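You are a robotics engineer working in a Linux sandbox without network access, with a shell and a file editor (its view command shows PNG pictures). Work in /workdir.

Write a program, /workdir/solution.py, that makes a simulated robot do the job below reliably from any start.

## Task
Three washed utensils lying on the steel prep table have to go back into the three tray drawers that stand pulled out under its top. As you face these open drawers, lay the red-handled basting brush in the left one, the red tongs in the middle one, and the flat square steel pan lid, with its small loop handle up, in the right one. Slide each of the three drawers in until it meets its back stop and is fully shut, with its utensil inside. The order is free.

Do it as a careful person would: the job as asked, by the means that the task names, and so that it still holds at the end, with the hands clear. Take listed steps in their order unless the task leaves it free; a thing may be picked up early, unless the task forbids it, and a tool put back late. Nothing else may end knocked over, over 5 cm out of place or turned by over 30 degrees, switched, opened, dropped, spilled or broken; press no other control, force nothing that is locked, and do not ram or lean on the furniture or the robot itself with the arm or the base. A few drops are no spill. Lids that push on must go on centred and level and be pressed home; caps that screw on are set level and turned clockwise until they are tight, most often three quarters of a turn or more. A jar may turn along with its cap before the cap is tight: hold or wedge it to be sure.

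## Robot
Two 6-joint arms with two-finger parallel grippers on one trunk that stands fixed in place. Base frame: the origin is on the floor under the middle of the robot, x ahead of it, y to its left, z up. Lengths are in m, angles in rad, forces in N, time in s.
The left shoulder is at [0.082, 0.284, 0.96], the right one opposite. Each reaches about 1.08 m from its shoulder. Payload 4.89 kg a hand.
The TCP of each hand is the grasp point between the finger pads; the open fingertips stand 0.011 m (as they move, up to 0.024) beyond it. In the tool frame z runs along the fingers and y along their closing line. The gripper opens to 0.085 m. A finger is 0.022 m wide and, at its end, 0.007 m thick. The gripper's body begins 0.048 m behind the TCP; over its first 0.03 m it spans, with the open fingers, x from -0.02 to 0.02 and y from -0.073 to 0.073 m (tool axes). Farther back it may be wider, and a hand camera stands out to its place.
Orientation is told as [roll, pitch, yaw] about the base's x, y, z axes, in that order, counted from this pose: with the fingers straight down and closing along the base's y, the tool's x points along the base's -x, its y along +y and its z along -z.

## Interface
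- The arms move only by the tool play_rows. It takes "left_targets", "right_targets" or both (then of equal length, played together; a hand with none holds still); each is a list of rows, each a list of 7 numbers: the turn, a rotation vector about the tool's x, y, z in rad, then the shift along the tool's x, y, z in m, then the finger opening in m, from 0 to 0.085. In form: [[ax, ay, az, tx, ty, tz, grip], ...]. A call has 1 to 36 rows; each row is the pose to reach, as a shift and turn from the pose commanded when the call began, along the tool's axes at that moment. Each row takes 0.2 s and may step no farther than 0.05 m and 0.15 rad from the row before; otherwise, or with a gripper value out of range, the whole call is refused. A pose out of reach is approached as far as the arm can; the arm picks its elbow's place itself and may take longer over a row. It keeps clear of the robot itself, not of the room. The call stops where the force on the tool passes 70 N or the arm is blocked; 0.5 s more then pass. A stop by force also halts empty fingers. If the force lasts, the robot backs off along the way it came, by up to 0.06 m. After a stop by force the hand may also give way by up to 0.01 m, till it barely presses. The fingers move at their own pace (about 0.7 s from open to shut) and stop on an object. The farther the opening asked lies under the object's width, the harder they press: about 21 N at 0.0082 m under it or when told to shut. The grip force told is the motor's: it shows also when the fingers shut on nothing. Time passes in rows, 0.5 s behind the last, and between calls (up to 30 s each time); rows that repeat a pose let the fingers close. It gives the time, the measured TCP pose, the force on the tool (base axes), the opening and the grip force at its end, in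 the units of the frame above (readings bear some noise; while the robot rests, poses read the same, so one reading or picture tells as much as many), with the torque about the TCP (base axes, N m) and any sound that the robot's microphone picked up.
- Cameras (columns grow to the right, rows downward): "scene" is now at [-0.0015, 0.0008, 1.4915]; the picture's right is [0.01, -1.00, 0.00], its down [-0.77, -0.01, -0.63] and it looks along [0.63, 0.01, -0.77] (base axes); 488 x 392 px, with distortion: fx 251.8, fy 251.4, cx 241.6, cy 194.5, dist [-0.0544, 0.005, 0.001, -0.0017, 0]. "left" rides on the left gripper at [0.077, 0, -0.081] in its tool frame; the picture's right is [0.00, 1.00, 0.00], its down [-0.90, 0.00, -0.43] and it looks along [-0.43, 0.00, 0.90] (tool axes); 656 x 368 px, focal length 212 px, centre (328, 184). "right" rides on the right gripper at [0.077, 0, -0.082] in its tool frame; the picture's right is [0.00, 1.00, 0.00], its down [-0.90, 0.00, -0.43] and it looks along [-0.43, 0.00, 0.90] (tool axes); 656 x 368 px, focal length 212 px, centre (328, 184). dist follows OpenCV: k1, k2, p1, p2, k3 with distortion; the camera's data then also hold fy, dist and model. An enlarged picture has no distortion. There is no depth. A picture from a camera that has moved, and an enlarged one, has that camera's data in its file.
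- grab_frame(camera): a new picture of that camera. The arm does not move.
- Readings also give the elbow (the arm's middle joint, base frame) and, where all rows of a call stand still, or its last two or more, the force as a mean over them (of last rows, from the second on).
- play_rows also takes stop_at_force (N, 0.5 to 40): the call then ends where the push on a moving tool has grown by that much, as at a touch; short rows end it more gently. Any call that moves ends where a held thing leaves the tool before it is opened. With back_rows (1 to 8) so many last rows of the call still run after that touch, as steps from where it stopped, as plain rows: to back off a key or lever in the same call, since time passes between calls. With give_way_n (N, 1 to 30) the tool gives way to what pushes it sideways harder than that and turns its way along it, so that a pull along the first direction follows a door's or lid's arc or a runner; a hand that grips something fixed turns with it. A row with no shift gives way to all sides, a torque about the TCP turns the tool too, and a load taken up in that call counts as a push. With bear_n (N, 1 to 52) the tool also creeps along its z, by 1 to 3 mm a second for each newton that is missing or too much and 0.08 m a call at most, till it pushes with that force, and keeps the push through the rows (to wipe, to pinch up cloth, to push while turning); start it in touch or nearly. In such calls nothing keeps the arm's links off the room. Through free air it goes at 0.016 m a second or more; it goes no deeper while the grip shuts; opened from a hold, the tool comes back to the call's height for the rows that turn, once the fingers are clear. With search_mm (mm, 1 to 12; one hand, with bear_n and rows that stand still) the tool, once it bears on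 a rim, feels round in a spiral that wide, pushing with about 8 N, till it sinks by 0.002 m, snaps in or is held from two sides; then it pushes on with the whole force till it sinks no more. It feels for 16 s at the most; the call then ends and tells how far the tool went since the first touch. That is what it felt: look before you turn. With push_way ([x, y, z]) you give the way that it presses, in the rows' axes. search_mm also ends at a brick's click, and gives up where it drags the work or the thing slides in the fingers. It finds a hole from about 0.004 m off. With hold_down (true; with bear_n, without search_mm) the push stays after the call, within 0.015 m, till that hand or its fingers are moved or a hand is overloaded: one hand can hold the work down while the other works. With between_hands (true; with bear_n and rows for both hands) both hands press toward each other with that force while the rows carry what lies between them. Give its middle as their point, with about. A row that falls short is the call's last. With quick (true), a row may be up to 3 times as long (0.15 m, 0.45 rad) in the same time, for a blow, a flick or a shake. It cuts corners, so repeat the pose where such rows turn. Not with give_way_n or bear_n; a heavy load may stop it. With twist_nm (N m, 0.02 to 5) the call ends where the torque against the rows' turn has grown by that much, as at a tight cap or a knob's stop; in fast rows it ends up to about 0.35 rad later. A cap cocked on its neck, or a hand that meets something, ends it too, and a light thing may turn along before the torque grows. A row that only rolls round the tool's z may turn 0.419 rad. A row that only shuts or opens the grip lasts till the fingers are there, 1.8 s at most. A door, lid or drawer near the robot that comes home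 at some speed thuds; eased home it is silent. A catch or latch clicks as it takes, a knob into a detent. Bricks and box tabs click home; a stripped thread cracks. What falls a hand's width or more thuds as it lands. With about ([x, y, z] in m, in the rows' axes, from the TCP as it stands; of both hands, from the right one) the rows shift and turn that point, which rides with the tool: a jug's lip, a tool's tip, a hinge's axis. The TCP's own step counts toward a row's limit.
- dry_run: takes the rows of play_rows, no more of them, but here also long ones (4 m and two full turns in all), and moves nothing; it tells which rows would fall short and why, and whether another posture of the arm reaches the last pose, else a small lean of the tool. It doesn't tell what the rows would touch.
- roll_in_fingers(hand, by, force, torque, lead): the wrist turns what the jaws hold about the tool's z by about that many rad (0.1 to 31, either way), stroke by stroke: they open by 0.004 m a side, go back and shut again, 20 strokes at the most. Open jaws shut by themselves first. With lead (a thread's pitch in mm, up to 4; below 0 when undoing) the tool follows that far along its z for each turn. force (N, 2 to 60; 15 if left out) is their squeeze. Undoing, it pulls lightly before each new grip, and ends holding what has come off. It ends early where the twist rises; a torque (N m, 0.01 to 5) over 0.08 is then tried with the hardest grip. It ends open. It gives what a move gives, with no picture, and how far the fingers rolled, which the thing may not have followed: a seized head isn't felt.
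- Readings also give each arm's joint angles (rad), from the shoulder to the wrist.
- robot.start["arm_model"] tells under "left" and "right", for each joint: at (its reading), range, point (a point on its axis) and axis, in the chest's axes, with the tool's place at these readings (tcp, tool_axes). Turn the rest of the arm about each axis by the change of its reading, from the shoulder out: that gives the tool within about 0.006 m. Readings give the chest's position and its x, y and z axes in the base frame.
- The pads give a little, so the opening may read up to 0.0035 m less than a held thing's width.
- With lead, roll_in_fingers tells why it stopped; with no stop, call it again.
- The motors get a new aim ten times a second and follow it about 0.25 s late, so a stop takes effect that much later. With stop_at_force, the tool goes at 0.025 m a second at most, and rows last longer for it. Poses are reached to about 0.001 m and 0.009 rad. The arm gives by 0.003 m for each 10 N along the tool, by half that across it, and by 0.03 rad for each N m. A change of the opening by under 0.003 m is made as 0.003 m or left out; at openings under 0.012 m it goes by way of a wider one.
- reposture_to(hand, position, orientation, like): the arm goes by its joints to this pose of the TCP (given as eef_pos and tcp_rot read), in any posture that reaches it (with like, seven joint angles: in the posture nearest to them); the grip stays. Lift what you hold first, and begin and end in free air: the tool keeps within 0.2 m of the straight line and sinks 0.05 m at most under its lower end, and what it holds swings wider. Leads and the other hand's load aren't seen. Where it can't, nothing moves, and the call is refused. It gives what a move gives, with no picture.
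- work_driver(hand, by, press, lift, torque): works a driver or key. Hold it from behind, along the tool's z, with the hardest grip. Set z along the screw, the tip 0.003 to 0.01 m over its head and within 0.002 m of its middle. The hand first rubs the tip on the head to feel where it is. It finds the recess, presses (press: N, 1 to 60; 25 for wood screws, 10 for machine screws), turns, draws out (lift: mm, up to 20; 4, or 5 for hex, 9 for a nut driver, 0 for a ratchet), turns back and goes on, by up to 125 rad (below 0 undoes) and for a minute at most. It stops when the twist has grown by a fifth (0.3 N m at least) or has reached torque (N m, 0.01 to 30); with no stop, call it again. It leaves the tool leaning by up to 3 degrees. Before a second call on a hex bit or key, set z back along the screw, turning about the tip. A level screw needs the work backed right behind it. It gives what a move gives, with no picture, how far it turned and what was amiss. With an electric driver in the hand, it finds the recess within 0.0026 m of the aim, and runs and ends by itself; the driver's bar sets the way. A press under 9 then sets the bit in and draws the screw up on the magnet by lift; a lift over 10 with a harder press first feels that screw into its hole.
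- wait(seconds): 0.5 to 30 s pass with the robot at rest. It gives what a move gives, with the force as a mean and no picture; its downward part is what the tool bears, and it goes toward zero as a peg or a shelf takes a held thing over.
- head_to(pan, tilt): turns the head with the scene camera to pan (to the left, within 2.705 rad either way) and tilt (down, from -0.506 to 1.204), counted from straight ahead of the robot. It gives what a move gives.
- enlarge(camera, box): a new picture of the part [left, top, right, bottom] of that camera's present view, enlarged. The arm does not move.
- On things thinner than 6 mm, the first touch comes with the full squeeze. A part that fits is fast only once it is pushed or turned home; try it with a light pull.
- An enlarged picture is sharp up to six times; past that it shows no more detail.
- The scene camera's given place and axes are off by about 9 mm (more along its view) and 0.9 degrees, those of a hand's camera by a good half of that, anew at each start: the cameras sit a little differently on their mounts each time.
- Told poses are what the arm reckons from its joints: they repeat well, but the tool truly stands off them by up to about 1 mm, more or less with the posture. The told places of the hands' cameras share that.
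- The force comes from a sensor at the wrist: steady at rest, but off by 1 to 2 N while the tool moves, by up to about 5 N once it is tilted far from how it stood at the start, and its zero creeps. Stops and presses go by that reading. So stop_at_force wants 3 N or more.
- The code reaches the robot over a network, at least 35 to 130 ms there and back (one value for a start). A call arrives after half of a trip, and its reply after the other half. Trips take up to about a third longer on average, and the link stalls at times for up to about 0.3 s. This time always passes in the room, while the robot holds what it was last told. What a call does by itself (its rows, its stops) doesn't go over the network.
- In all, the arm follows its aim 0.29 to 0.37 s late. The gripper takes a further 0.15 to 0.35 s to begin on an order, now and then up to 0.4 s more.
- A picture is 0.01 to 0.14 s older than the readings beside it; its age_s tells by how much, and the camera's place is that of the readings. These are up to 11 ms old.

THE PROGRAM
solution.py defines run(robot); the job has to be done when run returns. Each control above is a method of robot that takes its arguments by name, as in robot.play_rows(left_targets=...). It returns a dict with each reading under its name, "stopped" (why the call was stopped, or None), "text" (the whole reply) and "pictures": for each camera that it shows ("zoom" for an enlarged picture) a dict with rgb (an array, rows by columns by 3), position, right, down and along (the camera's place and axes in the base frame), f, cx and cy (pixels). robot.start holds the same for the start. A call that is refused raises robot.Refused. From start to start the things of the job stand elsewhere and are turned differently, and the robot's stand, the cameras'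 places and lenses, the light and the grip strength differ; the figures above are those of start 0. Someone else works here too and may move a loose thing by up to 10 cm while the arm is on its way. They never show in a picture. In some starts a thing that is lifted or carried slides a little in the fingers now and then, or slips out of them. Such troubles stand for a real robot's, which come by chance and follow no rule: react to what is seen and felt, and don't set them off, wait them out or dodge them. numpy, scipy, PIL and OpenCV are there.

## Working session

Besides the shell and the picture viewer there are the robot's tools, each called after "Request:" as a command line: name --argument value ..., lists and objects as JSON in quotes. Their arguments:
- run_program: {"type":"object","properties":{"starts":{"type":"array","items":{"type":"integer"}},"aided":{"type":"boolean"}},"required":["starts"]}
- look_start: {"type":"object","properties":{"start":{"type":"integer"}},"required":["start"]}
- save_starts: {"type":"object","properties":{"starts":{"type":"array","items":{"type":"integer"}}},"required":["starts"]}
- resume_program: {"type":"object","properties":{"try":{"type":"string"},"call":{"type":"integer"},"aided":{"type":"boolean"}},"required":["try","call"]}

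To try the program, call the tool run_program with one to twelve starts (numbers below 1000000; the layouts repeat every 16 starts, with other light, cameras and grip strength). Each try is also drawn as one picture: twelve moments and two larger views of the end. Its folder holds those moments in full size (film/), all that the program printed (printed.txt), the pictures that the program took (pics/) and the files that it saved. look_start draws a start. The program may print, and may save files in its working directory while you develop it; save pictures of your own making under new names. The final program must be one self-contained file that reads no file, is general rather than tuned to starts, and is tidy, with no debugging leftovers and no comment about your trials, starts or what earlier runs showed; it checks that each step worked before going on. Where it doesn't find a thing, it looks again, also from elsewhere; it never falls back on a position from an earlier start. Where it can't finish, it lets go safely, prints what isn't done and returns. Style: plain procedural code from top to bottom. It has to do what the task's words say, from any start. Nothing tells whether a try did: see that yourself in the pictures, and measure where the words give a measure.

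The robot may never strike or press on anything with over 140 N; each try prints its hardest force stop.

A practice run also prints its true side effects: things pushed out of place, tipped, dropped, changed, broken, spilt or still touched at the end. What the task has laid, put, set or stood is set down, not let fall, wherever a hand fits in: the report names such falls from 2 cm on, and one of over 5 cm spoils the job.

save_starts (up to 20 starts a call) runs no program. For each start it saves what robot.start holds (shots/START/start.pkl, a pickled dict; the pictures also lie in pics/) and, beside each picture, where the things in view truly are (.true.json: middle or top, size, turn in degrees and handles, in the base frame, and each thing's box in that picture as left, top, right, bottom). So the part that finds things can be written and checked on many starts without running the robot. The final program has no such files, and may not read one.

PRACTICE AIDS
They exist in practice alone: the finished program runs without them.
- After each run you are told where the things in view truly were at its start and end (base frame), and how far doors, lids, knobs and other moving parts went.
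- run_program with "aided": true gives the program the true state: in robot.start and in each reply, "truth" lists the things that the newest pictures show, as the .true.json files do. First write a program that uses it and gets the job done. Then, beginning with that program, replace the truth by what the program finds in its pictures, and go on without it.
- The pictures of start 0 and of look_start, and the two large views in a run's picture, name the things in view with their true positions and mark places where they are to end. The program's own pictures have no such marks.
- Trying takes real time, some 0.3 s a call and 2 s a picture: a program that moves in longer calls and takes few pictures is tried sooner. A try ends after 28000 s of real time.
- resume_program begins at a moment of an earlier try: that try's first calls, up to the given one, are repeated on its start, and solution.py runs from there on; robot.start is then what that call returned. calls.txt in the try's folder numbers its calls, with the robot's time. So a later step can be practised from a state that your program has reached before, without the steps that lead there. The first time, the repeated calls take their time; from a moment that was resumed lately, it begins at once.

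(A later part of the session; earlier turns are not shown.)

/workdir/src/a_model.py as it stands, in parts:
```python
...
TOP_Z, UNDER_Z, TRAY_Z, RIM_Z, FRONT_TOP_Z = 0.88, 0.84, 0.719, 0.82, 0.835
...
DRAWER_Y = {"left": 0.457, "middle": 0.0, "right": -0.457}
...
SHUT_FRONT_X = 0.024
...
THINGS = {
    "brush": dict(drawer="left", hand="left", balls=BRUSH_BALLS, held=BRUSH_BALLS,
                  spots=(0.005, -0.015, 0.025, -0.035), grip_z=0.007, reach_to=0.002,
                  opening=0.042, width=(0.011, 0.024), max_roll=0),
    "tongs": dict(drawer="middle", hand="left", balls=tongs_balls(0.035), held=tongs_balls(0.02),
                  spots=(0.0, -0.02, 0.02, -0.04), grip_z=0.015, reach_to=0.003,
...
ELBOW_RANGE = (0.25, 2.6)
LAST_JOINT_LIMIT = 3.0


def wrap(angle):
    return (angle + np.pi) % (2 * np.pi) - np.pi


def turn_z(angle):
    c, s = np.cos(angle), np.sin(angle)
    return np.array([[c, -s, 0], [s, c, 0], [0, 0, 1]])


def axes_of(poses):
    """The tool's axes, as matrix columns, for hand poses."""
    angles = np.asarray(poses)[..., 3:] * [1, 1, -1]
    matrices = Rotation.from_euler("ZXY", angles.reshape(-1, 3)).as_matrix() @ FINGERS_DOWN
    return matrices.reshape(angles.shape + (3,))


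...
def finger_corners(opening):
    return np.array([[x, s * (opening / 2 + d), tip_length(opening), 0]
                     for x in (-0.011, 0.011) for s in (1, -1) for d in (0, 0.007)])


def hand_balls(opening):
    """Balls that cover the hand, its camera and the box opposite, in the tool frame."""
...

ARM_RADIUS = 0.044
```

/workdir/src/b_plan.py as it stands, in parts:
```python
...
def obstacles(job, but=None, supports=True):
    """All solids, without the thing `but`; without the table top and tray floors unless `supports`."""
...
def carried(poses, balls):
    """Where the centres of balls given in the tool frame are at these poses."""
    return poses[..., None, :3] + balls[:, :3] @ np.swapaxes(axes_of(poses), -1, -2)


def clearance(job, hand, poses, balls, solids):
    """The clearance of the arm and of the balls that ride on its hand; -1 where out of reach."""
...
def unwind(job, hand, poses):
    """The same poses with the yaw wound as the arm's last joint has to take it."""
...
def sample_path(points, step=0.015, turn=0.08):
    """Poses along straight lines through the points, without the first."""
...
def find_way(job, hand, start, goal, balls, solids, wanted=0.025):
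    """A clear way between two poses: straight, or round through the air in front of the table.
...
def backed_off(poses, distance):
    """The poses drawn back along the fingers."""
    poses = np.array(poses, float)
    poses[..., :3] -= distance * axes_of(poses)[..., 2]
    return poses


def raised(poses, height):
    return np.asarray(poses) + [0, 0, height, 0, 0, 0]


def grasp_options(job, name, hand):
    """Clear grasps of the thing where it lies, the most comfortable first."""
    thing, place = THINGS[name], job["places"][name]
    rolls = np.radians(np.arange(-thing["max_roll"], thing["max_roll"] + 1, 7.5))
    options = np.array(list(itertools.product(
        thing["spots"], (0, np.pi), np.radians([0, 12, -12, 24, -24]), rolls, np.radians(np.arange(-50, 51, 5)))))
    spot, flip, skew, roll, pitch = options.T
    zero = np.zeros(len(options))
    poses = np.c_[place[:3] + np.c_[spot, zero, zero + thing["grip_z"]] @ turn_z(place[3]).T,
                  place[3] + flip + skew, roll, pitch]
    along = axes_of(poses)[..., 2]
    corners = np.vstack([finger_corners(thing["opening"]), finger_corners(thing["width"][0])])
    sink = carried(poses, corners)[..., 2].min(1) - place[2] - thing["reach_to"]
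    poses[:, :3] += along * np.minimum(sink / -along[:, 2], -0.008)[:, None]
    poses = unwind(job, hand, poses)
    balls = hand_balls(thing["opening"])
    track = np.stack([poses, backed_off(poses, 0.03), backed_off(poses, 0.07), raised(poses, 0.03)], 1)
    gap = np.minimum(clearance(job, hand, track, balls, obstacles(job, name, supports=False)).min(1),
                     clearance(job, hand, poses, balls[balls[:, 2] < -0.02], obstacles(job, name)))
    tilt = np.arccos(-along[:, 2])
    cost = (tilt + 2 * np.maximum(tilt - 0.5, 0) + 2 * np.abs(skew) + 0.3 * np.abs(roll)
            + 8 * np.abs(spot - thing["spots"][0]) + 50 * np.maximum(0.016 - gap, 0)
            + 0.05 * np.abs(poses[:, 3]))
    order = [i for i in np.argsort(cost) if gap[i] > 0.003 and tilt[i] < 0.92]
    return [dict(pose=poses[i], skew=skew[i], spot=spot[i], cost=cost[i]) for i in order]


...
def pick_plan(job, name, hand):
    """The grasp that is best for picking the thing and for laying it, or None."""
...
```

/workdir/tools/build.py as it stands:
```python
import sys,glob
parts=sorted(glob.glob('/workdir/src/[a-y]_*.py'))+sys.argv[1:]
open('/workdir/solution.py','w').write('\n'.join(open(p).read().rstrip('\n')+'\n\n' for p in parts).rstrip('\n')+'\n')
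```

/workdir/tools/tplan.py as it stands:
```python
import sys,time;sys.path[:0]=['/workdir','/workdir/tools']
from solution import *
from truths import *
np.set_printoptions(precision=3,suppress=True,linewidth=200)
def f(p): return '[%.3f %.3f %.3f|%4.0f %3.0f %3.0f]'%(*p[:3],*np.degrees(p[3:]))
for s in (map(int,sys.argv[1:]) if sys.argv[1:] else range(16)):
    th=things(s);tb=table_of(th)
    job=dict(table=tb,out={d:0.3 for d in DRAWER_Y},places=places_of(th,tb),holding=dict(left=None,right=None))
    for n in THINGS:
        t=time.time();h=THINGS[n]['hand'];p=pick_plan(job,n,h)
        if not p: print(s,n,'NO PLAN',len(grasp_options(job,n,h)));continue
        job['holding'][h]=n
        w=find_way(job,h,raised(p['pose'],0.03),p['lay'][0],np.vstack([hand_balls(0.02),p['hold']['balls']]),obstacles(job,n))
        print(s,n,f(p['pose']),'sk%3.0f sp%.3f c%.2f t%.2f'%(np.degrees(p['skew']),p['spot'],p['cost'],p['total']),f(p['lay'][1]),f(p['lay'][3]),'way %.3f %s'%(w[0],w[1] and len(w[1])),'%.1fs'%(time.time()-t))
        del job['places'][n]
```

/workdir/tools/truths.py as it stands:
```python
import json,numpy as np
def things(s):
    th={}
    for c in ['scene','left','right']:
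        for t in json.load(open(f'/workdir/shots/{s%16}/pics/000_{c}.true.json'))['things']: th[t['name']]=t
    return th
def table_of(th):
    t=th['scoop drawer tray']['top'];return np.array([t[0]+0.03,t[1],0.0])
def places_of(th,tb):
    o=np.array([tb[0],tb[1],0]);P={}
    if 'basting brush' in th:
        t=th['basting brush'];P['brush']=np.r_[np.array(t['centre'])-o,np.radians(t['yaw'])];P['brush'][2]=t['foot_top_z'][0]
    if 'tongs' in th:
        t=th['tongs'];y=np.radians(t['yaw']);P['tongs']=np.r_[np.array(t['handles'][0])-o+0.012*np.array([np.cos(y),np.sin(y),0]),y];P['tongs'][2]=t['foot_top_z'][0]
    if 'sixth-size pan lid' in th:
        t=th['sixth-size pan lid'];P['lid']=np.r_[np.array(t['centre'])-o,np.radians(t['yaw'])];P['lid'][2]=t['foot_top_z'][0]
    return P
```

```bash
cd /workdir; python3 - <<'E'
import re
p='src/b_plan.py';s=open(p).read()
s=s.replace("tilt = np.arccos(-along[:, 2])","tilt = np.arccos(np.minimum(-along[:, 2], 1))")
s+='''def view_pose(job, hand, target, distance, avoid=()):
    """A clear pose from which the hand's camera looks down at the target, above its fingers."""
    angles = np.radians(list(itertools.product(range(-75, 76, 15), [0], range(-10, 46, 5))))
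    poses = np.c_[np.zeros((len(angles), 3)), angles]
    stretch = np.repeat([1, 0.85, 1.2], len(poses))
    poses = np.tile(poses, (3, 1))
    sight = np.array([-np.sin(SIGHT_ANGLE), 0, np.cos(SIGHT_ANGLE)])
    in_tool = CAMERA_AT + (stretch * distance)[:, None] * sight
    poses[:, :3] = target - np.einsum("nij,nj->ni", axes_of(poses), in_tool)
    gap = clearance(job, hand, poses, hand_balls(OPEN), obstacles(job))
    cost = 0.5 * np.abs(poses[:, 3]) + np.abs(poses[:, 5]) + 2 * np.abs(stretch - 1) + 40 * (0.05 - gap)
    for pose in avoid:
        cost += 2 * np.exp(-np.sum((poses[:, 3:] - pose[3:]) ** 2, 1) / 0.2)
    best = np.argmin(cost)
    return poses[best] if gap[best] > 0.02 else None


def push_pose(front_x, y, yaw, pitch):
    """The pose at which the shut fingertips just touch a drawer's front, above its handle."""
    pose = np.array([0, 0, 0, yaw, 0, pitch])
    corners = carried(pose, finger_corners(0))
    pose[:3] = [front_x, y, PUSH_Z] - corners[np.argmax(corners[:, 0])]
    return pose


def push_plan(job, drawer):
    """The hand and the poses that push a drawer shut, leaning over more as it goes in; or None."""
    start = SHUT_FRONT_X - job["out"][drawer]
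    fronts = np.linspace(start - 0.02, SHUT_FRONT_X - CREEP_LENGTH, 12)
    solids = obstacles(dict(job, out=dict(job["out"], **{drawer: -0.03}), places={}))
    best = None
    for hand, yaw, side, first, last in itertools.product(
            ("left", "right"), np.radians([0, 15, -15, 30, -30]), (0, 0.04, -0.04),
            np.radians([45, 30, 15, 5]), np.radians([60, 55])):
        pitches = np.interp(fronts, [-0.26, -0.06], [first, last])
        poses = np.array([push_pose(x, DRAWER_Y[drawer] + side, yaw, p) for x, p in zip(fronts, pitches)])
        track = np.vstack([raised(poses[0], 0.08), poses, poses[-1] + [CREEP_LENGTH, 0, 0, 0, 0, 0]])
        gap = clearance(job, hand, track, hand_balls(0), solids).min()
        cost = abs(yaw) + 0.5 * (last - first) + (PUSH_PITCH - last) + 3 * abs(side) + 60 * max(0.012 - gap, 0)
        cost += 0.3 * abs(job["table"][1] + DRAWER_Y[drawer] - (0.3 if hand == "left" else -0.3))
        if gap > 0.003 and (not best or cost < best[0]):
            best = (cost, hand, poses)
    return best and best[1:]
'''
open(p,'w').write(s)
p='src/a_model.py';s=open(p).read()
s=s.replace("LAST_JOINT_LIMIT = 3.0\n","""LAST_JOINT_LIMIT = 3.0
ARM_RADIUS = 0.044
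OPEN = 0.085
CAMERA_AT = np.array([0.077, 0, -0.081])   # in the tool frame
SIGHT_ANGLE = 0.2                          # from the fingers' direction to the middle of the free view
PARK = np.array([0.42, 0.68, 1.15])        # of the left hand in the base frame, out of the head's view
PUSH_Z, PUSH_PITCH = 0.795, np.radians(60)
CREEP_LENGTH = 0.015                       # the last part of a drawer's way is gone step by step
""").replace("\n\nARM_RADIUS = 0.044\n\n","\n") 
open(p,'w').write(s)
E
grep -n ARM_RADIUS src/*.py
cat > src/c_move.py <<'E'
# ---------------------------------------------------------------- moving


def to_table(job, point):
    return (np.asarray(point) - [*job["table"][:2], 0]) @ turn_z(job["table"][2])


def hand_pose(job, hand):
    reading = job["reading"]
    turn = turn_z(-job["table"][2]) @ Rotation.from_euler("xyz", reading[hand + "_tcp_rot"]).as_matrix()
    angles = Rotation.from_matrix(turn).as_euler("ZXY") * [1, 1, -1]
    return unwind(job, hand, np.r_[to_table(job, reading[hand + "_eef_pos"]), angles])


def hand_force(job, hand):
    return np.array(job["reading"][hand + "_contact_force"]) @ turn_z(job["table"][2])


def grip_width(job, hand):
    return job["reading"][hand + "_gripper_width"]


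def play(job, hand, rows, **options):
    job["reading"] = job["robot"].play_rows(**{hand + "_targets": rows}, **options)
    return job["reading"]["stopped"]


def set_grip(job, hand, opening):
    job["grip"][hand] = opening
    play(job, hand, [[0, 0, 0, 0, 0, 0, opening]] * 3)


def move(job, hand, points, step=0.035, turn=0.12, **options):
    """Moves along straight lines through the poses; tells whether the hand got to the last."""
    poses = sample_path([hand_pose(job, hand), *points], step, turn)
    while len(poses):
        now = hand_pose(job, hand)
        axes = axes_of(now)
        turns = Rotation.from_matrix(axes.T @ axes_of(poses[:36])).as_rotvec()
        too_far = np.linalg.norm(turns, axis=1) > 1.7
        count = max(int(np.argmax(too_far)), 1) if too_far.any() else len(turns)
        rows = np.c_[turns[:count], (poses[:count, :3] - now[:3]) @ axes, np.full(count, job["grip"][hand])]
        stopped = play(job, hand, rows.tolist(), **options)
        now = hand_pose(job, hand)
        if (stopped or np.linalg.norm(now[:3] - poses[count - 1, :3]) > 0.014
                or np.abs(wrap(now[3:] - poses[count - 1, 3:])).max() > 0.05):
            return False
        poses = poses[count:]
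    return True


def travel(job, hand, goal, load=None, but=None):
    """Takes the hand to the goal by a clear way; `load` has the balls of a held thing."""
    balls = hand_balls(max(job["grip"][hand], grip_width(job, hand)))
    if load is not None:
        balls = np.vstack([balls, load])
    gap, way = find_way(job, hand, hand_pose(job, hand), unwind(job, hand, goal), balls, obstacles(job, but))
    if gap < -0.004:
        return False
    if load is None:
        return move(job, hand, way[1:], 0.04 if gap > 0.02 else 0.015)
    return move(job, hand, way[1:], 0.025 if gap > 0.02 else 0.012, 0.09)


def park_pose(job, hand):
    return np.r_[to_table(job, PARK * [1, 1 if hand == "left" else -1, 1]), -job["table"][2], 0, 0]


def park(job, hand):
    goal = park_pose(job, hand)
    return np.linalg.norm(hand_pose(job, hand) - goal) < 0.03 or travel(job, hand, goal)


E
cat > src/z_aided.py <<'E'
import pickle
np.set_printoptions(precision=3,suppress=True,linewidth=200)
def fp(p): return '[%.3f %.3f %.3f|%4.0f %3.0f %3.0f]'%(*p[:3],*np.degrees(p[3:]))
NAMES={'basting brush':'brush','tongs':'tongs','sixth-size pan lid':'lid'}
def tplaces(job,r):
    o=np.array([*job['table'][:2],0]);P={}
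    for t in r.get('truth',[]):
        n=NAMES.get(t['name'])
        if not n: continue
        y=np.radians(t['yaw'])
        c=np.array(t['handles'][0])+0.012*np.array([np.cos(y),np.sin(y),0]) if n=='tongs' else np.array(t['centre'])
        P[n]=np.r_[(c-o)[:2],t['foot_top_z'][0],y]; job['tilt'][n]=t.get('tilt')
    return P
def snap(job,tag,cam,box=None):
    r=job['robot'].enlarge(camera=cam,box=box) if box is not None else job['robot'].grab_frame(camera=cam)
    p=r['pictures']['zoom' if box is not None else cam]
    P=tplaces(job,r)
    job['data'].append(dict(tag=tag,cam=cam,zoom=box is not None,pic=p,truth=r.get('truth'),places=P,table=job['table'],grip=job['reading'].get(cam+'_gripper_width'),reading={k:v for k,v in job['reading'].items() if k not in('pictures','truth','text','arm_model')}))
    return P,p
def zoom(job,tag,pic,lo,hi):
    pts=np.array(list(itertools.product(*zip(lo,hi))))+[*job['table'][:2],0]-pic['position']
    z=pts@pic['along'];u=pic['cx']+pic['f']*(pts@pic['right'])/z;v=pic['cy']+pic['f']*(pts@pic['down'])/z
    box=[int(max(u.min(),0)),int(max(v.min(),0)),int(min(u.max(),487)),int(min(v.max(),391))]
    return snap(job,tag,'scene',box)
def say(job,h,tag,ok=None):
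    r=job['reading']
    print('%5.1f %-14s'%(r['t'],tag),fp(hand_pose(job,h)),'w%.4f f%.0f'%(grip_width(job,h),r[h+'_finger_force']),hand_force(job,h),ok,(r['stopped'] or '')[:150],[l for l in r['text'].split('\n') if l.startswith('heard') or 'out of reach' in l] or '')
def run(robot):
    t=[t for t in robot.start['truth'] if t['name']=='scoop drawer tray'][0]['top']
    job=dict(robot=robot,reading=robot.start,table=np.array([t[0]+0.03,t[1],0.0]),out={d:0.3 for d in DRAWER_Y},places={},holding=dict(left=None,right=None),grip=dict(left=OPEN,right=OPEN),data=[],tilt={})
    try: go(job,robot)
    finally: pickle.dump(job['data'],open('data.pkl','wb'))
def go(job,robot):
    for h in ('left','right'): move(job,h,[park_pose(job,h)],0.04)
    job['reading']=robot.head_to(pan=0,tilt=0.72)
    P,pic=snap(job,'scene','scene');job['places']=P
    zoom(job,'zoomL',pic,(-0.06,0.25,0.88),(0.32,0.78,0.91))
    zoom(job,'zoomR',pic,(-0.02,-0.78,0.88),(0.32,-0.25,0.91))
    for h in ('left','right'):
        v=view_pose(job,h,np.array([-0.14,DRAWER_Y[h],0.83]),0.42);ok=travel(job,h,v);say(job,h,'survey',ok);snap(job,'survey',h)
    for n,th in THINGS.items():
      h=th['hand']
      for attempt in range(3):
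        print('==',n,job['places'].get(n))
        if attempt: 
            set_grip(job,h,OPEN);park(job,h);job['places'].update(snap(job,'scene2','scene')[0]);print(job['places'],job['tilt'])
        for k in range(3):
            p=pick_plan(job,n,h)
            if not p: break
            old=job['places'][n]
            ok=travel(job,h,backed_off(p['pose'],0.12));say(job,h,'pre',ok)
            P,_=snap(job,'pre_'+n,h);job['places'].update(P)
            if np.abs(job['places'][n]-old).max()>0.005: print('MOVED at pre',old,job['places'][n]);continue
            job['grip'][h]=th['opening']
            ok=move(job,h,[backed_off(p['pose'],0.04)],0.02);say(job,h,'near',ok)
            P,_=snap(job,'near_'+n,h);job['places'].update(P)
            if np.abs(job['places'][n]-old).max()>0.005: print('MOVED at near',old,job['places'][n]);job['grip'][h]=OPEN;move(job,h,[backed_off(p['pose'],0.12)],0.02);continue
            break
        if not p: print('no plan');break
        ok=move(job,h,[p['pose']],0.005,stop_at_force=5);say(job,h,'down',ok)
        set_grip(job,h,0);say(job,h,'shut');job['holding'][h]=n
        ok=move(job,h,[raised(p['pose'],0.02)],0.007);say(job,h,'lift',ok)
        print(snap(job,'lift_'+n,h)[0].get(n),job['tilt'])
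        if ok: ok=travel(job,h,p['lay'][0],p['hold']['balls'],n);say(job,h,'over',ok)
        print(snap(job,'over_'+n,h)[0].get(n),job['tilt'])
        if not ok or grip_width(job,h)<th['width'][0]:
            print('LOST?',job['reading']['text'][-300:]);snap(job,'lost','scene');job['holding'][h]=None
            if grip_width(job,h)<0.002: move(job,h,[raised(hand_pose(job,h),0.04)]);continue
        ok=move(job,h,[p['lay'][1]],0.005,stop_at_force=8);say(job,h,'gate',ok)
        ok=move(job,h,[p['lay'][2]],0.01,0.07);say(job,h,'above',ok)
        print(snap(job,'above_'+n,h)[0].get(n),job['tilt'])
        ok=move(job,h,[raised(p['lay'][3],-0.006)],0.004,stop_at_force=6);say(job,h,'set %.4f'%(hand_pose(job,h)[2]-p['lay'][3][2]),ok)
        print(snap(job,'set_'+n,h)[0].get(n),job['tilt'])
        set_grip(job,h,th['opening']);job['holding'][h]=None;say(job,h,'open')
        ok=move(job,h,[backed_off(hand_pose(job,h),0.04)],0.01)
        job['places'].pop(n)
        job['grip'][h]=th['opening']
        ok=travel(job,h,p['lay'][0]);say(job,h,'out',ok);job['grip'][h]=OPEN
        v=view_pose(job,h,np.r_[p['lay'][3][:2],TRAY_Z],0.36);ok=travel(job,h,v);say(job,h,'check',ok)
        print('IN',snap(job,'check_'+n,h)[0].get(n),job['tilt'])
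        break
      if n!='brush': park(job,h)
    job['places']={}
    P,pic=snap(job,'scene_in','scene')
    for d in ('right','left','middle'):
        pl=push_plan(job,d)
        if not pl: print('no push plan',d);continue
        h,poses=pl
        park(job,'left' if h=='right' else 'right')
        set_grip(job,h,0)
        ok=travel(job,h,raised(poses[0],0.08));say(job,h,'pre push '+d,ok)
        ok=move(job,h,[poses[0]],0.015);say(job,h,'front',ok)
        for k in (4,8,12):
            ok=move(job,h,list(poses[max(k-4,1):k]),0.008);say(job,h,'push',ok)
        f0=-hand_force(job,h)[0]
        for k in range(14):
            a=axes_of(hand_pose(job,h))
            play(job,h,[[0,0,0,*(np.array([0.001*j,0,0])@a),0] for j in (1,2)]);say(job,h,'creep')
            if -hand_force(job,h)[0]>f0+12: break
        job['out'][d]=0
        ok=move(job,h,[hand_pose(job,h)-[0.08,0,0,0,0,0]],0.02);say(job,h,'back',ok)
        snap(job,'shut_'+d,h)
    park(job,'left');park(job,'right');snap(job,'scene_end','scene')
E
python3 tools/build.py src/z_aided.py; cat > /tmp/a.py <<'E'
import sys,time;sys.path[:0]=['/workdir','/workdir/tools']
from solution import *
from truths import *
for s in range(16):
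    th=things(s);tb=table_of(th)
    job=dict(table=tb,out={d:0.3 for d in DRAWER_Y},places={},holding=dict(left=None,right=None))
    o=[]
    for d in ('right','left','middle'):
        p=push_plan(job,d);job['out'][d]=0
        o.append(p and (p[0],fp(p[1][0]),round(np.degrees(p[1][-1][5]))))
    print(s,o)
E
python3 /tmp/a.py
```

```text
src/a_model.py:106:ARM_RADIUS = 0.044
src/b_plan.py:50:                                   gap_to(solids, arm[reached], ARM_RADIUS) - 0.005)
0 [('right', '[-0.321 -0.457 0.804|   0   0  45]', 55), ('left', '[-0.321 0.457 0.804|   0   0  45]', 55), ('left', '[-0.321 0.000 0.804|   0   0  45]', 55)]
1 [('right', '[-0.318 -0.497 0.811|   0   0  30]', 55), ('left', '[-0.313 0.457 0.816|   0   0  15]', 55), ('right', '[-0.321 0.000 0.804|   0   0  45]', 55)]
2 [('right', '[-0.321 -0.457 0.804|   0   0  45]', 55), ('left', '[-0.321 0.457 0.804|   0   0  45]', 55), ('right', '[-0.321 0.000 0.804|   0   0  45]', 55)]
3 [('right', '[-0.321 -0.457 0.804|   0   0  45]', 55), ('left', '[-0.321 0.457 0.804|   0   0  45]', 55), ('right', '[-0.321 0.000 0.804|   0   0  45]', 55)]
4 [('right', '[-0.321 -0.457 0.804|   0   0  45]', 55), ('left', '[-0.321 0.457 0.804|   0   0  45]', 55), ('left', '[-0.321 0.000 0.804|   0   0  45]', 55)]
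5 [('right', '[-0.321 -0.457 0.804|   0   0  45]', 55), ('left', '[-0.321 0.457 0.804|   0   0  45]', 55), ('right', '[-0.321 0.000 0.804|   0   0  45]', 55)]
6 [('right', '[-0.321 -0.457 0.804|   0   0  45]', 55), ('left', '[-0.321 0.457 0.804|   0   0  45]', 55), ('left', '[-0.321 0.000 0.804|   0   0  45]', 55)]
7 [('right', '[-0.321 -0.457 0.804|   0   0  45]', 55), ('left', '[-0.321 0.457 0.804|   0   0  45]', 55), ('right', '[-0.321 0.000 0.804|   0   0  45]', 55)]
8 [('right', '[-0.309 -0.497 0.818|   0   0   5]', 55), ('left', '[-0.311 0.497 0.818| -30   0   5]', 60), ('right', '[-0.321 0.000 0.804|   0   0  45]', 55)]
9 [('right', '[-0.321 -0.457 0.804|   0   0  45]', 55), ('left', '[-0.321 0.457 0.804|   0   0  45]', 55), ('right', '[-0.321 0.000 0.804|   0   0  45]', 55)]
10 [('right', '[-0.318 -0.497 0.811|   0   0  30]', 55), ('left', '[-0.313 0.457 0.816|   0   0  15]', 55), ('right', '[-0.321 0.000 0.804|   0   0  45]', 55)]
11 [('right', '[-0.321 -0.457 0.804|   0   0  45]', 55), ('left', '[-0.321 0.457 0.804|   0   0  45]', 55), ('right', '[-0.321 0.000 0.804|   0   0  45]', 55)]
12 [('right', '[-0.318 -0.417 0.811|   0   0  30]', 55), ('left', '[-0.318 0.457 0.811|   0   0  30]', 55), ('left', '[-0.321 0.000 0.804|   0   0  45]', 55)]
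13 [('right', '[-0.309 -0.417 0.818|   0   0   5]', 55), ('left', '[-0.309 0.457 0.818|   0   0   5]', 55), ('left', '[-0.321 0.000 0.804|   0   0  45]', 55)]
14 [('right', '[-0.321 -0.457 0.804|   0   0  45]', 55), ('left', '[-0.321 0.457 0.804|   0   0  45]', 55), ('right', '[-0.321 0.000 0.804|   0   0  45]', 55)]
15 [('right', '[-0.321 -0.457 0.804|   0   0  45]', 55), ('left', '[-0.321 0.457 0.804|   0   0  45]', 55), ('right', '[-0.321 0.000 0.804|   0   0  45]', 55)]
```

```bash
cd /workdir; sed -i 's/0.5 \* (last - first) + (PUSH_PITCH - last)/0.5 * (PUSH_PITCH - first) + (PUSH_PITCH - last)/' src/b_plan.py; python3 tools/build.py src/z_aided.py
```

```text
(no output)
```

Request:
run_program --starts '[0]' --aided true

```text
start 0: the program ran to its end; ended at 242 s after 128 calls; force stops 0; side effects: none; picture: runs/004_start0/film.png
truly, at the start (base frame, m): basting brush middle [0.955, 0.489, 0.887], turned 0.0 degrees; tool drawer tray top [0.85, 0.486, 0.719], turned -90.0 degrees; tool drawer middle [0.754, 0.485, 0.753], slid to 0.3 (shut 0.0, open 0.368); tongs middle [1.035, 0.565, 0.895], turned 0.0 degrees; scoop drawer tray top [0.85, 0.029, 0.719], turned -90.0 degrees; scoop drawer middle [0.754, 0.028, 0.753], slid to 0.3 (shut 0.0, open 0.368); sixth-size pan lid middle [1.013, -0.564, 0.898], turned 170.0 degrees; lid drawer tray top [0.85, -0.428, 0.719], turned -90.0 degrees; lid drawer middle [0.754, -0.429, 0.753], slid to 0.3 (shut 0.0, open 0.368); mug middle [0.98, 0.284, 0.926], turned -90.0 degrees
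truly, at the end (base frame, m): tool drawer middle [1.054, 0.485, 0.753], slid to -0.0 (shut 0.0, open 0.368); scoop drawer middle [1.054, 0.028, 0.753], slid to -0.0 (shut 0.0, open 0.368); sixth-size pan lid middle [1.061, -0.491, 0.737], turned 90.0 degrees; lid drawer middle [1.054, -0.429, 0.753], slid to -0.0 (shut 0.0, open 0.368)
truly, parts that move: tool drawer slides from 0 (shut) to 368 (open) mm: 300 at the start, -0 to 300 on the way, -0 at the end; scoop drawer slides from 0 (shut) to 368 (open) mm: 300 at the start, -0 to 300 on the way, -0 at the end; lid drawer slides from 0 (shut) to 368 (open) mm: 300 at the start, -0 to 300 on the way, -0 at the end; spinner crank turns from 0 (shut) to 360 (open) degrees: -0 at the start, -0 to -0 on the way, -0 at the end; microwave timer dial turns from 0 (shut) to 300 (open) degrees: 0 at the start, 0 to 0 on the way, 0 at the end; microwave door turns from 0 (shut) to 100 (open) degrees: 0 at the start, 0 to 0 on the way, 0 at the end; microwave power dial turns from 0 (shut) to 180 (open) degrees: 180 at the start, 180 to 180 on the way, 180 at the end; spinner basket turns from 0 (shut) to 360 (open) degrees: -0 at the start, -0 to -0 on the way, -0 at the end
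.456 0.799|  -0   0  57] w0.0000 f10 [-21.    2.5  -0.6] True  
195.5 push           [-0.018 0.456 0.798|  -0   0  60] w0.0000 f11 [-20.7   1.7  -0.3] True  
196.6 creep          [-0.016 0.456 0.798|  -0   0  60] w0.0000 f11 [-19.8   0.6  -0.2] None  
197.7 creep          [-0.014 0.456 0.798|  -0   0  60] w0.0000 f12 [-20.4   0.2  -0.3] None  
198.8 creep          [-0.012 0.456 0.798|  -0   0  60] w0.0000 f12 [-19.9   1.   -1.2] None  
199.9 creep          [-0.009 0.456 0.798|  -0  -0  60] w0.0000 f11 [-20.2  -0.1  -0.9] None  
201.0 creep          [-0.007 0.457 0.798|  -0  -0  60] w0.0000 f11 [-20.7   2.1  -1.3] None  
202.1 creep          [-0.006 0.456 0.798|  -0  -0  60] w0.0000 f11 [-20.9   1.6  -0.2] None  
203.2 creep          [-0.004 0.456 0.798|  -0  -0  60] w0.0000 f12 [-21.7   1.8  -0.2] None  
204.3 creep          [-0.004 0.456 0.798|  -0  -0  60] w0.0000 f11 [-28.6  -0.1  -0.5] None  
205.4 creep          [-0.004 0.456 0.798|  -0  -0  60] w0.0000 f11 [-34.5   1.9  -0.5] None  
207.1 back           [-0.074 0.457 0.799|  -0   0  61] w0.0000 f16 [-1.5  1.8 -0.7] True  
212.9 pre push middle [-0.320 -0.001 0.884|   0   0  45] w0.0000 f16 [-0.6  0.5 -0.5] True  
214.8 front          [-0.321 -0.000 0.804|   0   0  45] w0.0000 f16 [-1.6  0.9  0.1] True  
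217.8 push           [-0.244 0.001 0.802|  -0   0  48] w0.0000 f11 [-18.3   4.1   0. ] True  
221.9 push           [-0.128 0.001 0.799|   0   0  57] w0.0000 f11 [-18.7   5.7  -0.4] True  
225.8 push           [-0.017 0.000 0.797|   0   0  60] w0.0000 f11 [-19.6   9.1  -0.1] True  
226.9 creep          [-0.015 0.001 0.797|   0   0  60] w0.0000 f11 [-19.6   8.9  -0.6] None  
228.0 creep          [-0.013 0.000 0.797|   0   0  60] w0.0000 f11 [-19.6   8.5  -1. ] None  
229.1 creep          [-0.011 0.001 0.797|   0   0  60] w0.0000 f12 [-19.9   9.2  -1. ] None  
230.2 creep          [-0.009 0.000 0.797|   0   0  60] w0.0000 f11 [-19.6   9.6  -0.4] None  
231.3 creep          [-0.007 0.000 0.797|   0   0  60] w0.0000 f11 [-19.4   9.5  -0.2] None  
232.4 creep          [-0.005 0.000 0.797|   0   0  60] w0.0000 f11 [-18.9   9.6  -0.3] None  
233.5 creep          [-0.004 0.000 0.797|   0   0  60] w0.0000 f11 [-21.6  10.4  -0.7] None  
234.6 creep          [-0.004 0.000 0.797|   0   0  60] w0.0000 f12 [-27.4  11.3  -1. ] None  
235.7 creep          [-0.004 0.000 0.797|   0   0  60] w0.0000 f11 [-33.4  12.3  -0.9] None  
237.4 back           [-0.074 -0.000 0.800|   0  -0  61] w0.0000 f16 [-1.3  1.5 -0.3] True
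```

```bash
cd /workdir; head -75 runs/004_start0/printed.txt | cut -c1-210
```

```text
 10.0 survey         [-0.146 0.457 1.161|  -0   0  -0] w0.0851 f0 [0.8 0.4 0.3] True  
 13.1 survey         [-0.146 -0.457 1.159|   0   0  -0] w0.0851 f0 [0.  0.1 0. ] True  
== brush [0.075 0.46  0.88  0.   ]
 13.1 pre            [-0.146 0.457 1.161|   0   0  -0] w0.0851 f0 [ 0.2 -0.2 -0.7] False  
 17.9 near           [0.074 0.460 0.947|   0   0   5] w0.0423 f0 [0.2 1.3 0.5] True  
 20.4 down           [0.079 0.460 0.907|   0   0   5] w0.0423 f0 [0.4 0.6 1.3] True  
 22.3 shut           [0.079 0.460 0.907|  -0   0   5] w0.0179 f20 [0.  0.9 0.6] None  
 23.6 lift           [0.078 0.460 0.927|   0   0   5] w0.0179 f21 [ 0.9  1.2 -1.2] True  
[0.074 0.46  0.9   0.   ] {'brush': 0, 'tongs': 0, 'lid': 0}
 28.1 over           [-0.135 0.397 0.917|  40  -0   5] w0.0179 f21 [ 0.7  1.  -1. ] True  
[-0.138  0.394  0.891  0.698] {'brush': 0, 'tongs': 0, 'lid': 0}
 34.3 gate           [-0.135 0.397 0.787|  40  -0   5] w0.0179 f21 [ 0.4  0.6 -0.3] True  
 36.6 above          [-0.100 0.397 0.787|  10   0   5] w0.0179 f20 [ 0.2  0.4 -1.2] True  
[-0.105  0.396  0.76   0.175] {'brush': 0, 'tongs': 0, 'lid': 0}
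 39.8 set -0.0005    [-0.100 0.397 0.746|  10   0   5] w0.0179 f21 [0.6 0.4 1.1] False stopped in row 12 (left hand): the force on the tool changed by as much as was asked; the commanded pose now lies on the ro
[-0.104  0.396  0.719  0.175] {'brush': 0, 'tongs': 0, 'lid': 0}
 41.5 open           [-0.100 0.397 0.746|  10   0   5] w0.0423 f0 [0.9 0.  0.6] None  
 44.9 out            [-0.135 0.398 0.917|  40  -0   5] w0.0423 f0 [0.9 1.1 0.4] True  
 46.8 check          [-0.094 0.397 0.991|   0   0  -0] w0.0851 f0 [ 0.4  0.7 -0.4] True  
IN [-0.104  0.396  0.719  0.175] {'brush': 0, 'tongs': 0, 'lid': 0}
== tongs [0.135 0.521 0.88  0.   ]
 51.0 pre            [0.088 0.520 1.023|   0   0  20] w0.0851 f0 [-0.1  0.4  0.1] True  
 52.8 near           [0.117 0.520 0.947|   0   0  20] w0.0644 f0 [0.2 1.1 0.4] True  
 55.1 down           [0.130 0.521 0.909|  -0   0  20] w0.0639 f0 [-0.5  1.2  0.1] True  
 58.8 shut           [0.130 0.521 0.909|  -0   0  20] w0.0124 f20 [-0.4  0.9 -0.1] None  
 60.1 lift           [0.130 0.521 0.929|  -0   0  19] w0.0124 f21 [-0.3  1.  -2.3] True  
[ 0.134  0.508  0.898 -0.122] {'brush': 0, 'tongs': 1, 'lid': 0}
 75.5 over           [-0.134 -0.060 0.919|  60  -0  12] w0.0124 f21 [ 0.3  1.5 -0.8] True  
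[-0.122 -0.066  0.868  0.925] {'brush': 0, 'tongs': 8, 'lid': 0}
 81.1 gate           [-0.135 -0.059 0.803|  60   0  12] w0.0124 f20 [ 0.5  1.2 -1. ] True  
 84.8 above          [-0.100 -0.020 0.803|   0   0  12] w0.0124 f21 [-0.1  0.1 -1.1] True  
[-0.098 -0.034  0.75  -0.122] {'brush': 0, 'tongs': 9, 'lid': 0}
 88.8 set -0.0011    [-0.100 -0.020 0.748|   0  -0  12] w0.0124 f20 [0.5 0.4 1.7] False stopped in row 16 (left hand): the force on the tool changed by as much as was asked; the commanded pose now lies on the r
[-0.1   -0.034  0.719 -0.122] {'brush': 0, 'tongs': 0, 'lid': 0}
 91.0 open           [-0.100 -0.020 0.748|   0  -0  12] w0.0639 f0 [0.2 0.3 0.1] None  
 95.0 out            [-0.135 -0.060 0.919|  60  -0  12] w0.0639 f0 [0.9 0.1 0.2] True  
 97.5 check          [-0.094 -0.020 0.991|  -0   0  -0] w0.0851 f0 [-0.2  0.4  0. ] True  
IN [-0.097 -0.02   0.719 -0.017] {'brush': 0, 'tongs': 0, 'lid': 0}
== lid [ 0.133 -0.593  0.88   2.967]
104.8 pre            [0.089 -0.585 1.032| -10   0  20] w0.0851 f0 [0.3 0.6 1. ] True  
106.5 near           [0.117 -0.590 0.956| -10  -0  20] w0.0363 f0 [ 0.  -0.7  0.9] True  
108.8 down           [0.130 -0.593 0.918| -10   0  20] w0.0363 f0 [ 0.  -1.1  1.3] True  
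110.7 shut           [0.130 -0.593 0.918| -10   0  20] w0.0076 f21 [ 0.8 -1.1  1. ] None  
112.0 lift           [0.130 -0.593 0.939| -10  -0  20] w0.0076 f21 [-0.1 -0.4 -1. ] True  
[ 0.133 -0.594  0.9    2.967] {'brush': 0, 'tongs': 0, 'lid': 1}
122.2 over           [-0.119 -0.517 0.928| -90  -0  20] w0.0076 f21 [ 0.  -0.9 -0.6] True  
[-0.12  -0.52   0.89   1.571] {'brush': 0, 'tongs': 0, 'lid': 0}
128.2 gate           [-0.121 -0.518 0.802| -90  -0  20] w0.0076 f21 [ 0.4 -1.2 -0.9] True  
129.1 above          [-0.120 -0.517 0.801| -90  -0  20] w0.0076 f20 [ 0.9  0.2 -0.9] True  
[-0.12  -0.52   0.762  1.571] {'brush': 0, 'tongs': 0, 'lid': 0}
132.4 set -0.0007    [-0.119 -0.517 0.757| -90   0  20] w0.0076 f21 [-0.3 -0.9  2.1] False stopped in row 13 (right hand): the force on the tool changed by as much as was asked; the commanded pose now lies on t
[-0.119 -0.52   0.719  1.571] {'brush': 0, 'tongs': 0, 'lid': 0}
134.4 open           [-0.119 -0.517 0.757| -90   0  20] w0.0361 f0 [ 0.1 -0.7  1.6] None  
137.4 out            [-0.120 -0.517 0.929| -90   0  20] w0.0361 f0 [ 0.3 -0.4  1.1] True  
140.9 check          [-0.114 -0.517 0.990|   0  -0  -0] w0.0851 f0 [-0.8  0.3 -0.5] True  
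IN [-0.119 -0.52   0.719  1.571] {'brush': 0, 'tongs': 0, 'lid': 0}
149.4 pre push right [-0.321 -0.457 0.885|  -0   0  45] w0.0000 f17 [ 0.8 -0.6 -0.1] True  
151.3 front          [-0.320 -0.457 0.804|   0   0  45] w0.0000 f17 [ 0.5 -0.3  0.2] True  
154.3 push           [-0.242 -0.457 0.803|  -0  -0  48] w0.0000 f12 [-12.6  -1.7  -0.1] True  
158.2 push           [-0.128 -0.457 0.799|   0  -0  57] w0.0000 f11 [-12.1  -3.7  -1. ] True  
162.1 push           [-0.018 -0.457 0.798|  -0   0  60] w0.0000 f11 [-11.1  -4.1  -1.1] True  
163.2 creep          [-0.016 -0.457 0.798|  -0   0  60] w0.0000 f11 [-11.   -3.7  -1.1] None  
164.3 creep          [-0.014 -0.457 0.797|  -0   0  60] w0.0000 f11 [-11.8  -3.9  -1.8] None  
165.4 creep          [-0.011 -0.457 0.798|  -0   0  60] w0.0000 f11 [-11.2  -4.   -1.3] None  
166.5 creep          [-0.010 -0.457 0.798|  -0   0  60] w0.0000 f10 [-11.3  -3.1  -2. ] None  
167.6 creep          [-0.007 -0.457 0.798|  -0   0  60] w0.0000 f11 [-11.7  -3.7  -1.6] None  
168.7 creep          [-0.006 -0.457 0.798|  -0   0  60] w0.0000 f11 [-12.2  -3.5  -1.2] None  
169.8 creep          [-0.004 -0.457 0.798|  -0   0  60] w0.0000 f11 [-13.7  -3.3  -1.5] None  
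170.9 creep          [-0.004 -0.457 0.798|  -0   0  60] w0.0000 f11 [-18.3  -3.4  -1.5] None  
172.0 creep          [-0.004 -0.457 0.798|  -0   0  60] w0.0000 f11 [-24.7  -3.5  -1.7] None  
173.7 back           [-0.076 -0.457 0.800|   0   0  61] w0.0000 f17 [ 0.2 -1.5 -1.5] True  
182.4 pre push left  [-0.321 0.457 0.885|   0   0  45] w0.0000 f16 [-1.8  1.2 -0.4] True  
184.3 front          [-0.320 0.457 0.804|  -0  -0  45] w0.0000 f16 [-0.8  1.3 -0.4] True  
187.5 push           [-0.245 0.457 0.803|   0  -0  48] w0.0000 f12 [-20.3   1.   -0.8] True  
191.6 push           [-0.128 0.456 0.799|  -0   0  57] w0.0000 f10 [-21.    2.5  -0.6] True  
```

View /workdir/runs/004_start0/film.png

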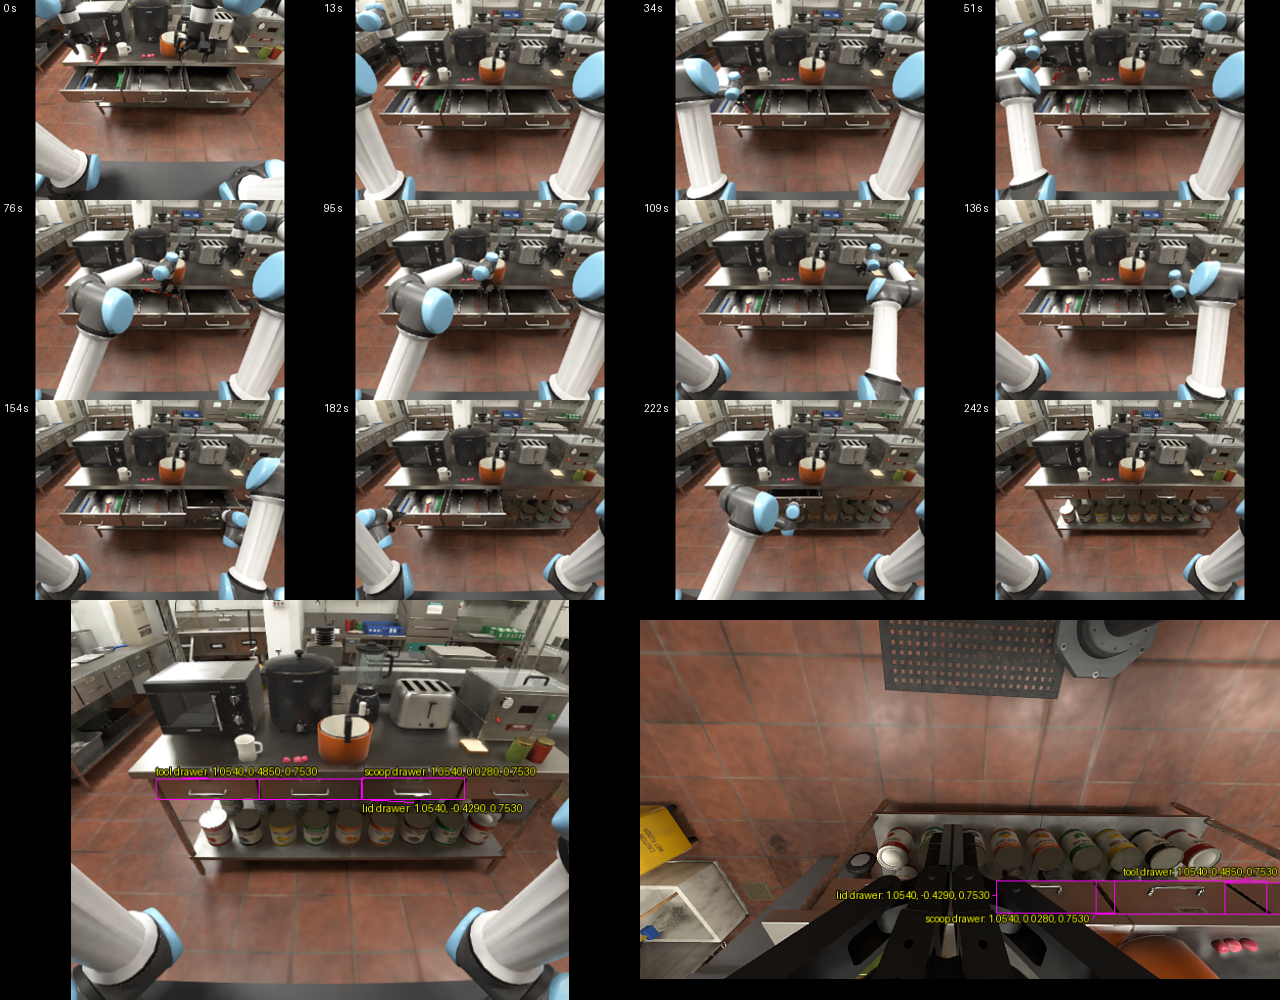

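```bash
cd /workdir; python3 - <<'E'
p='src/b_plan.py';s=open(p).read()
s=s.replace("backed_off(poses, 0.03), backed_off(poses, 0.07), raised(poses, 0.03)], 1)","backed_off(poses, 0.03), backed_off(poses, 0.07), backed_off(poses, LOOK_BACK),\n                      raised(poses, 0.03)], 1)")
open(p,'w').write(s)
p='src/a_model.py';s=open(p).read()
s=s.replace("PUSH_Z, PUSH","LOOK_BACK = 0.12                           # how far before a grasp the hand stops for a close look\nPUSH_Z, PUSH")
open(p,'w').write(s)
p='src/z_aided.py';s=open(p).read()
s=s.replace("import pickle\n","import pickle,builtins\ndef print(*a):\n    with open('log.txt','a') as f: builtins.print(*a,file=f)\n")
s=s.replace("    for d in ('right','left','middle'):","    for d in ('right','left','middle') if PUSH else ():").replace("def fp(","PUSH=True\ndef fp(")
open(p,'w').write(s)
E
python3 tools/build.py src/z_aided.py; python3 tools/tplan.py 7 14 15 | cut -c1-150
```

```text
(no output)
```

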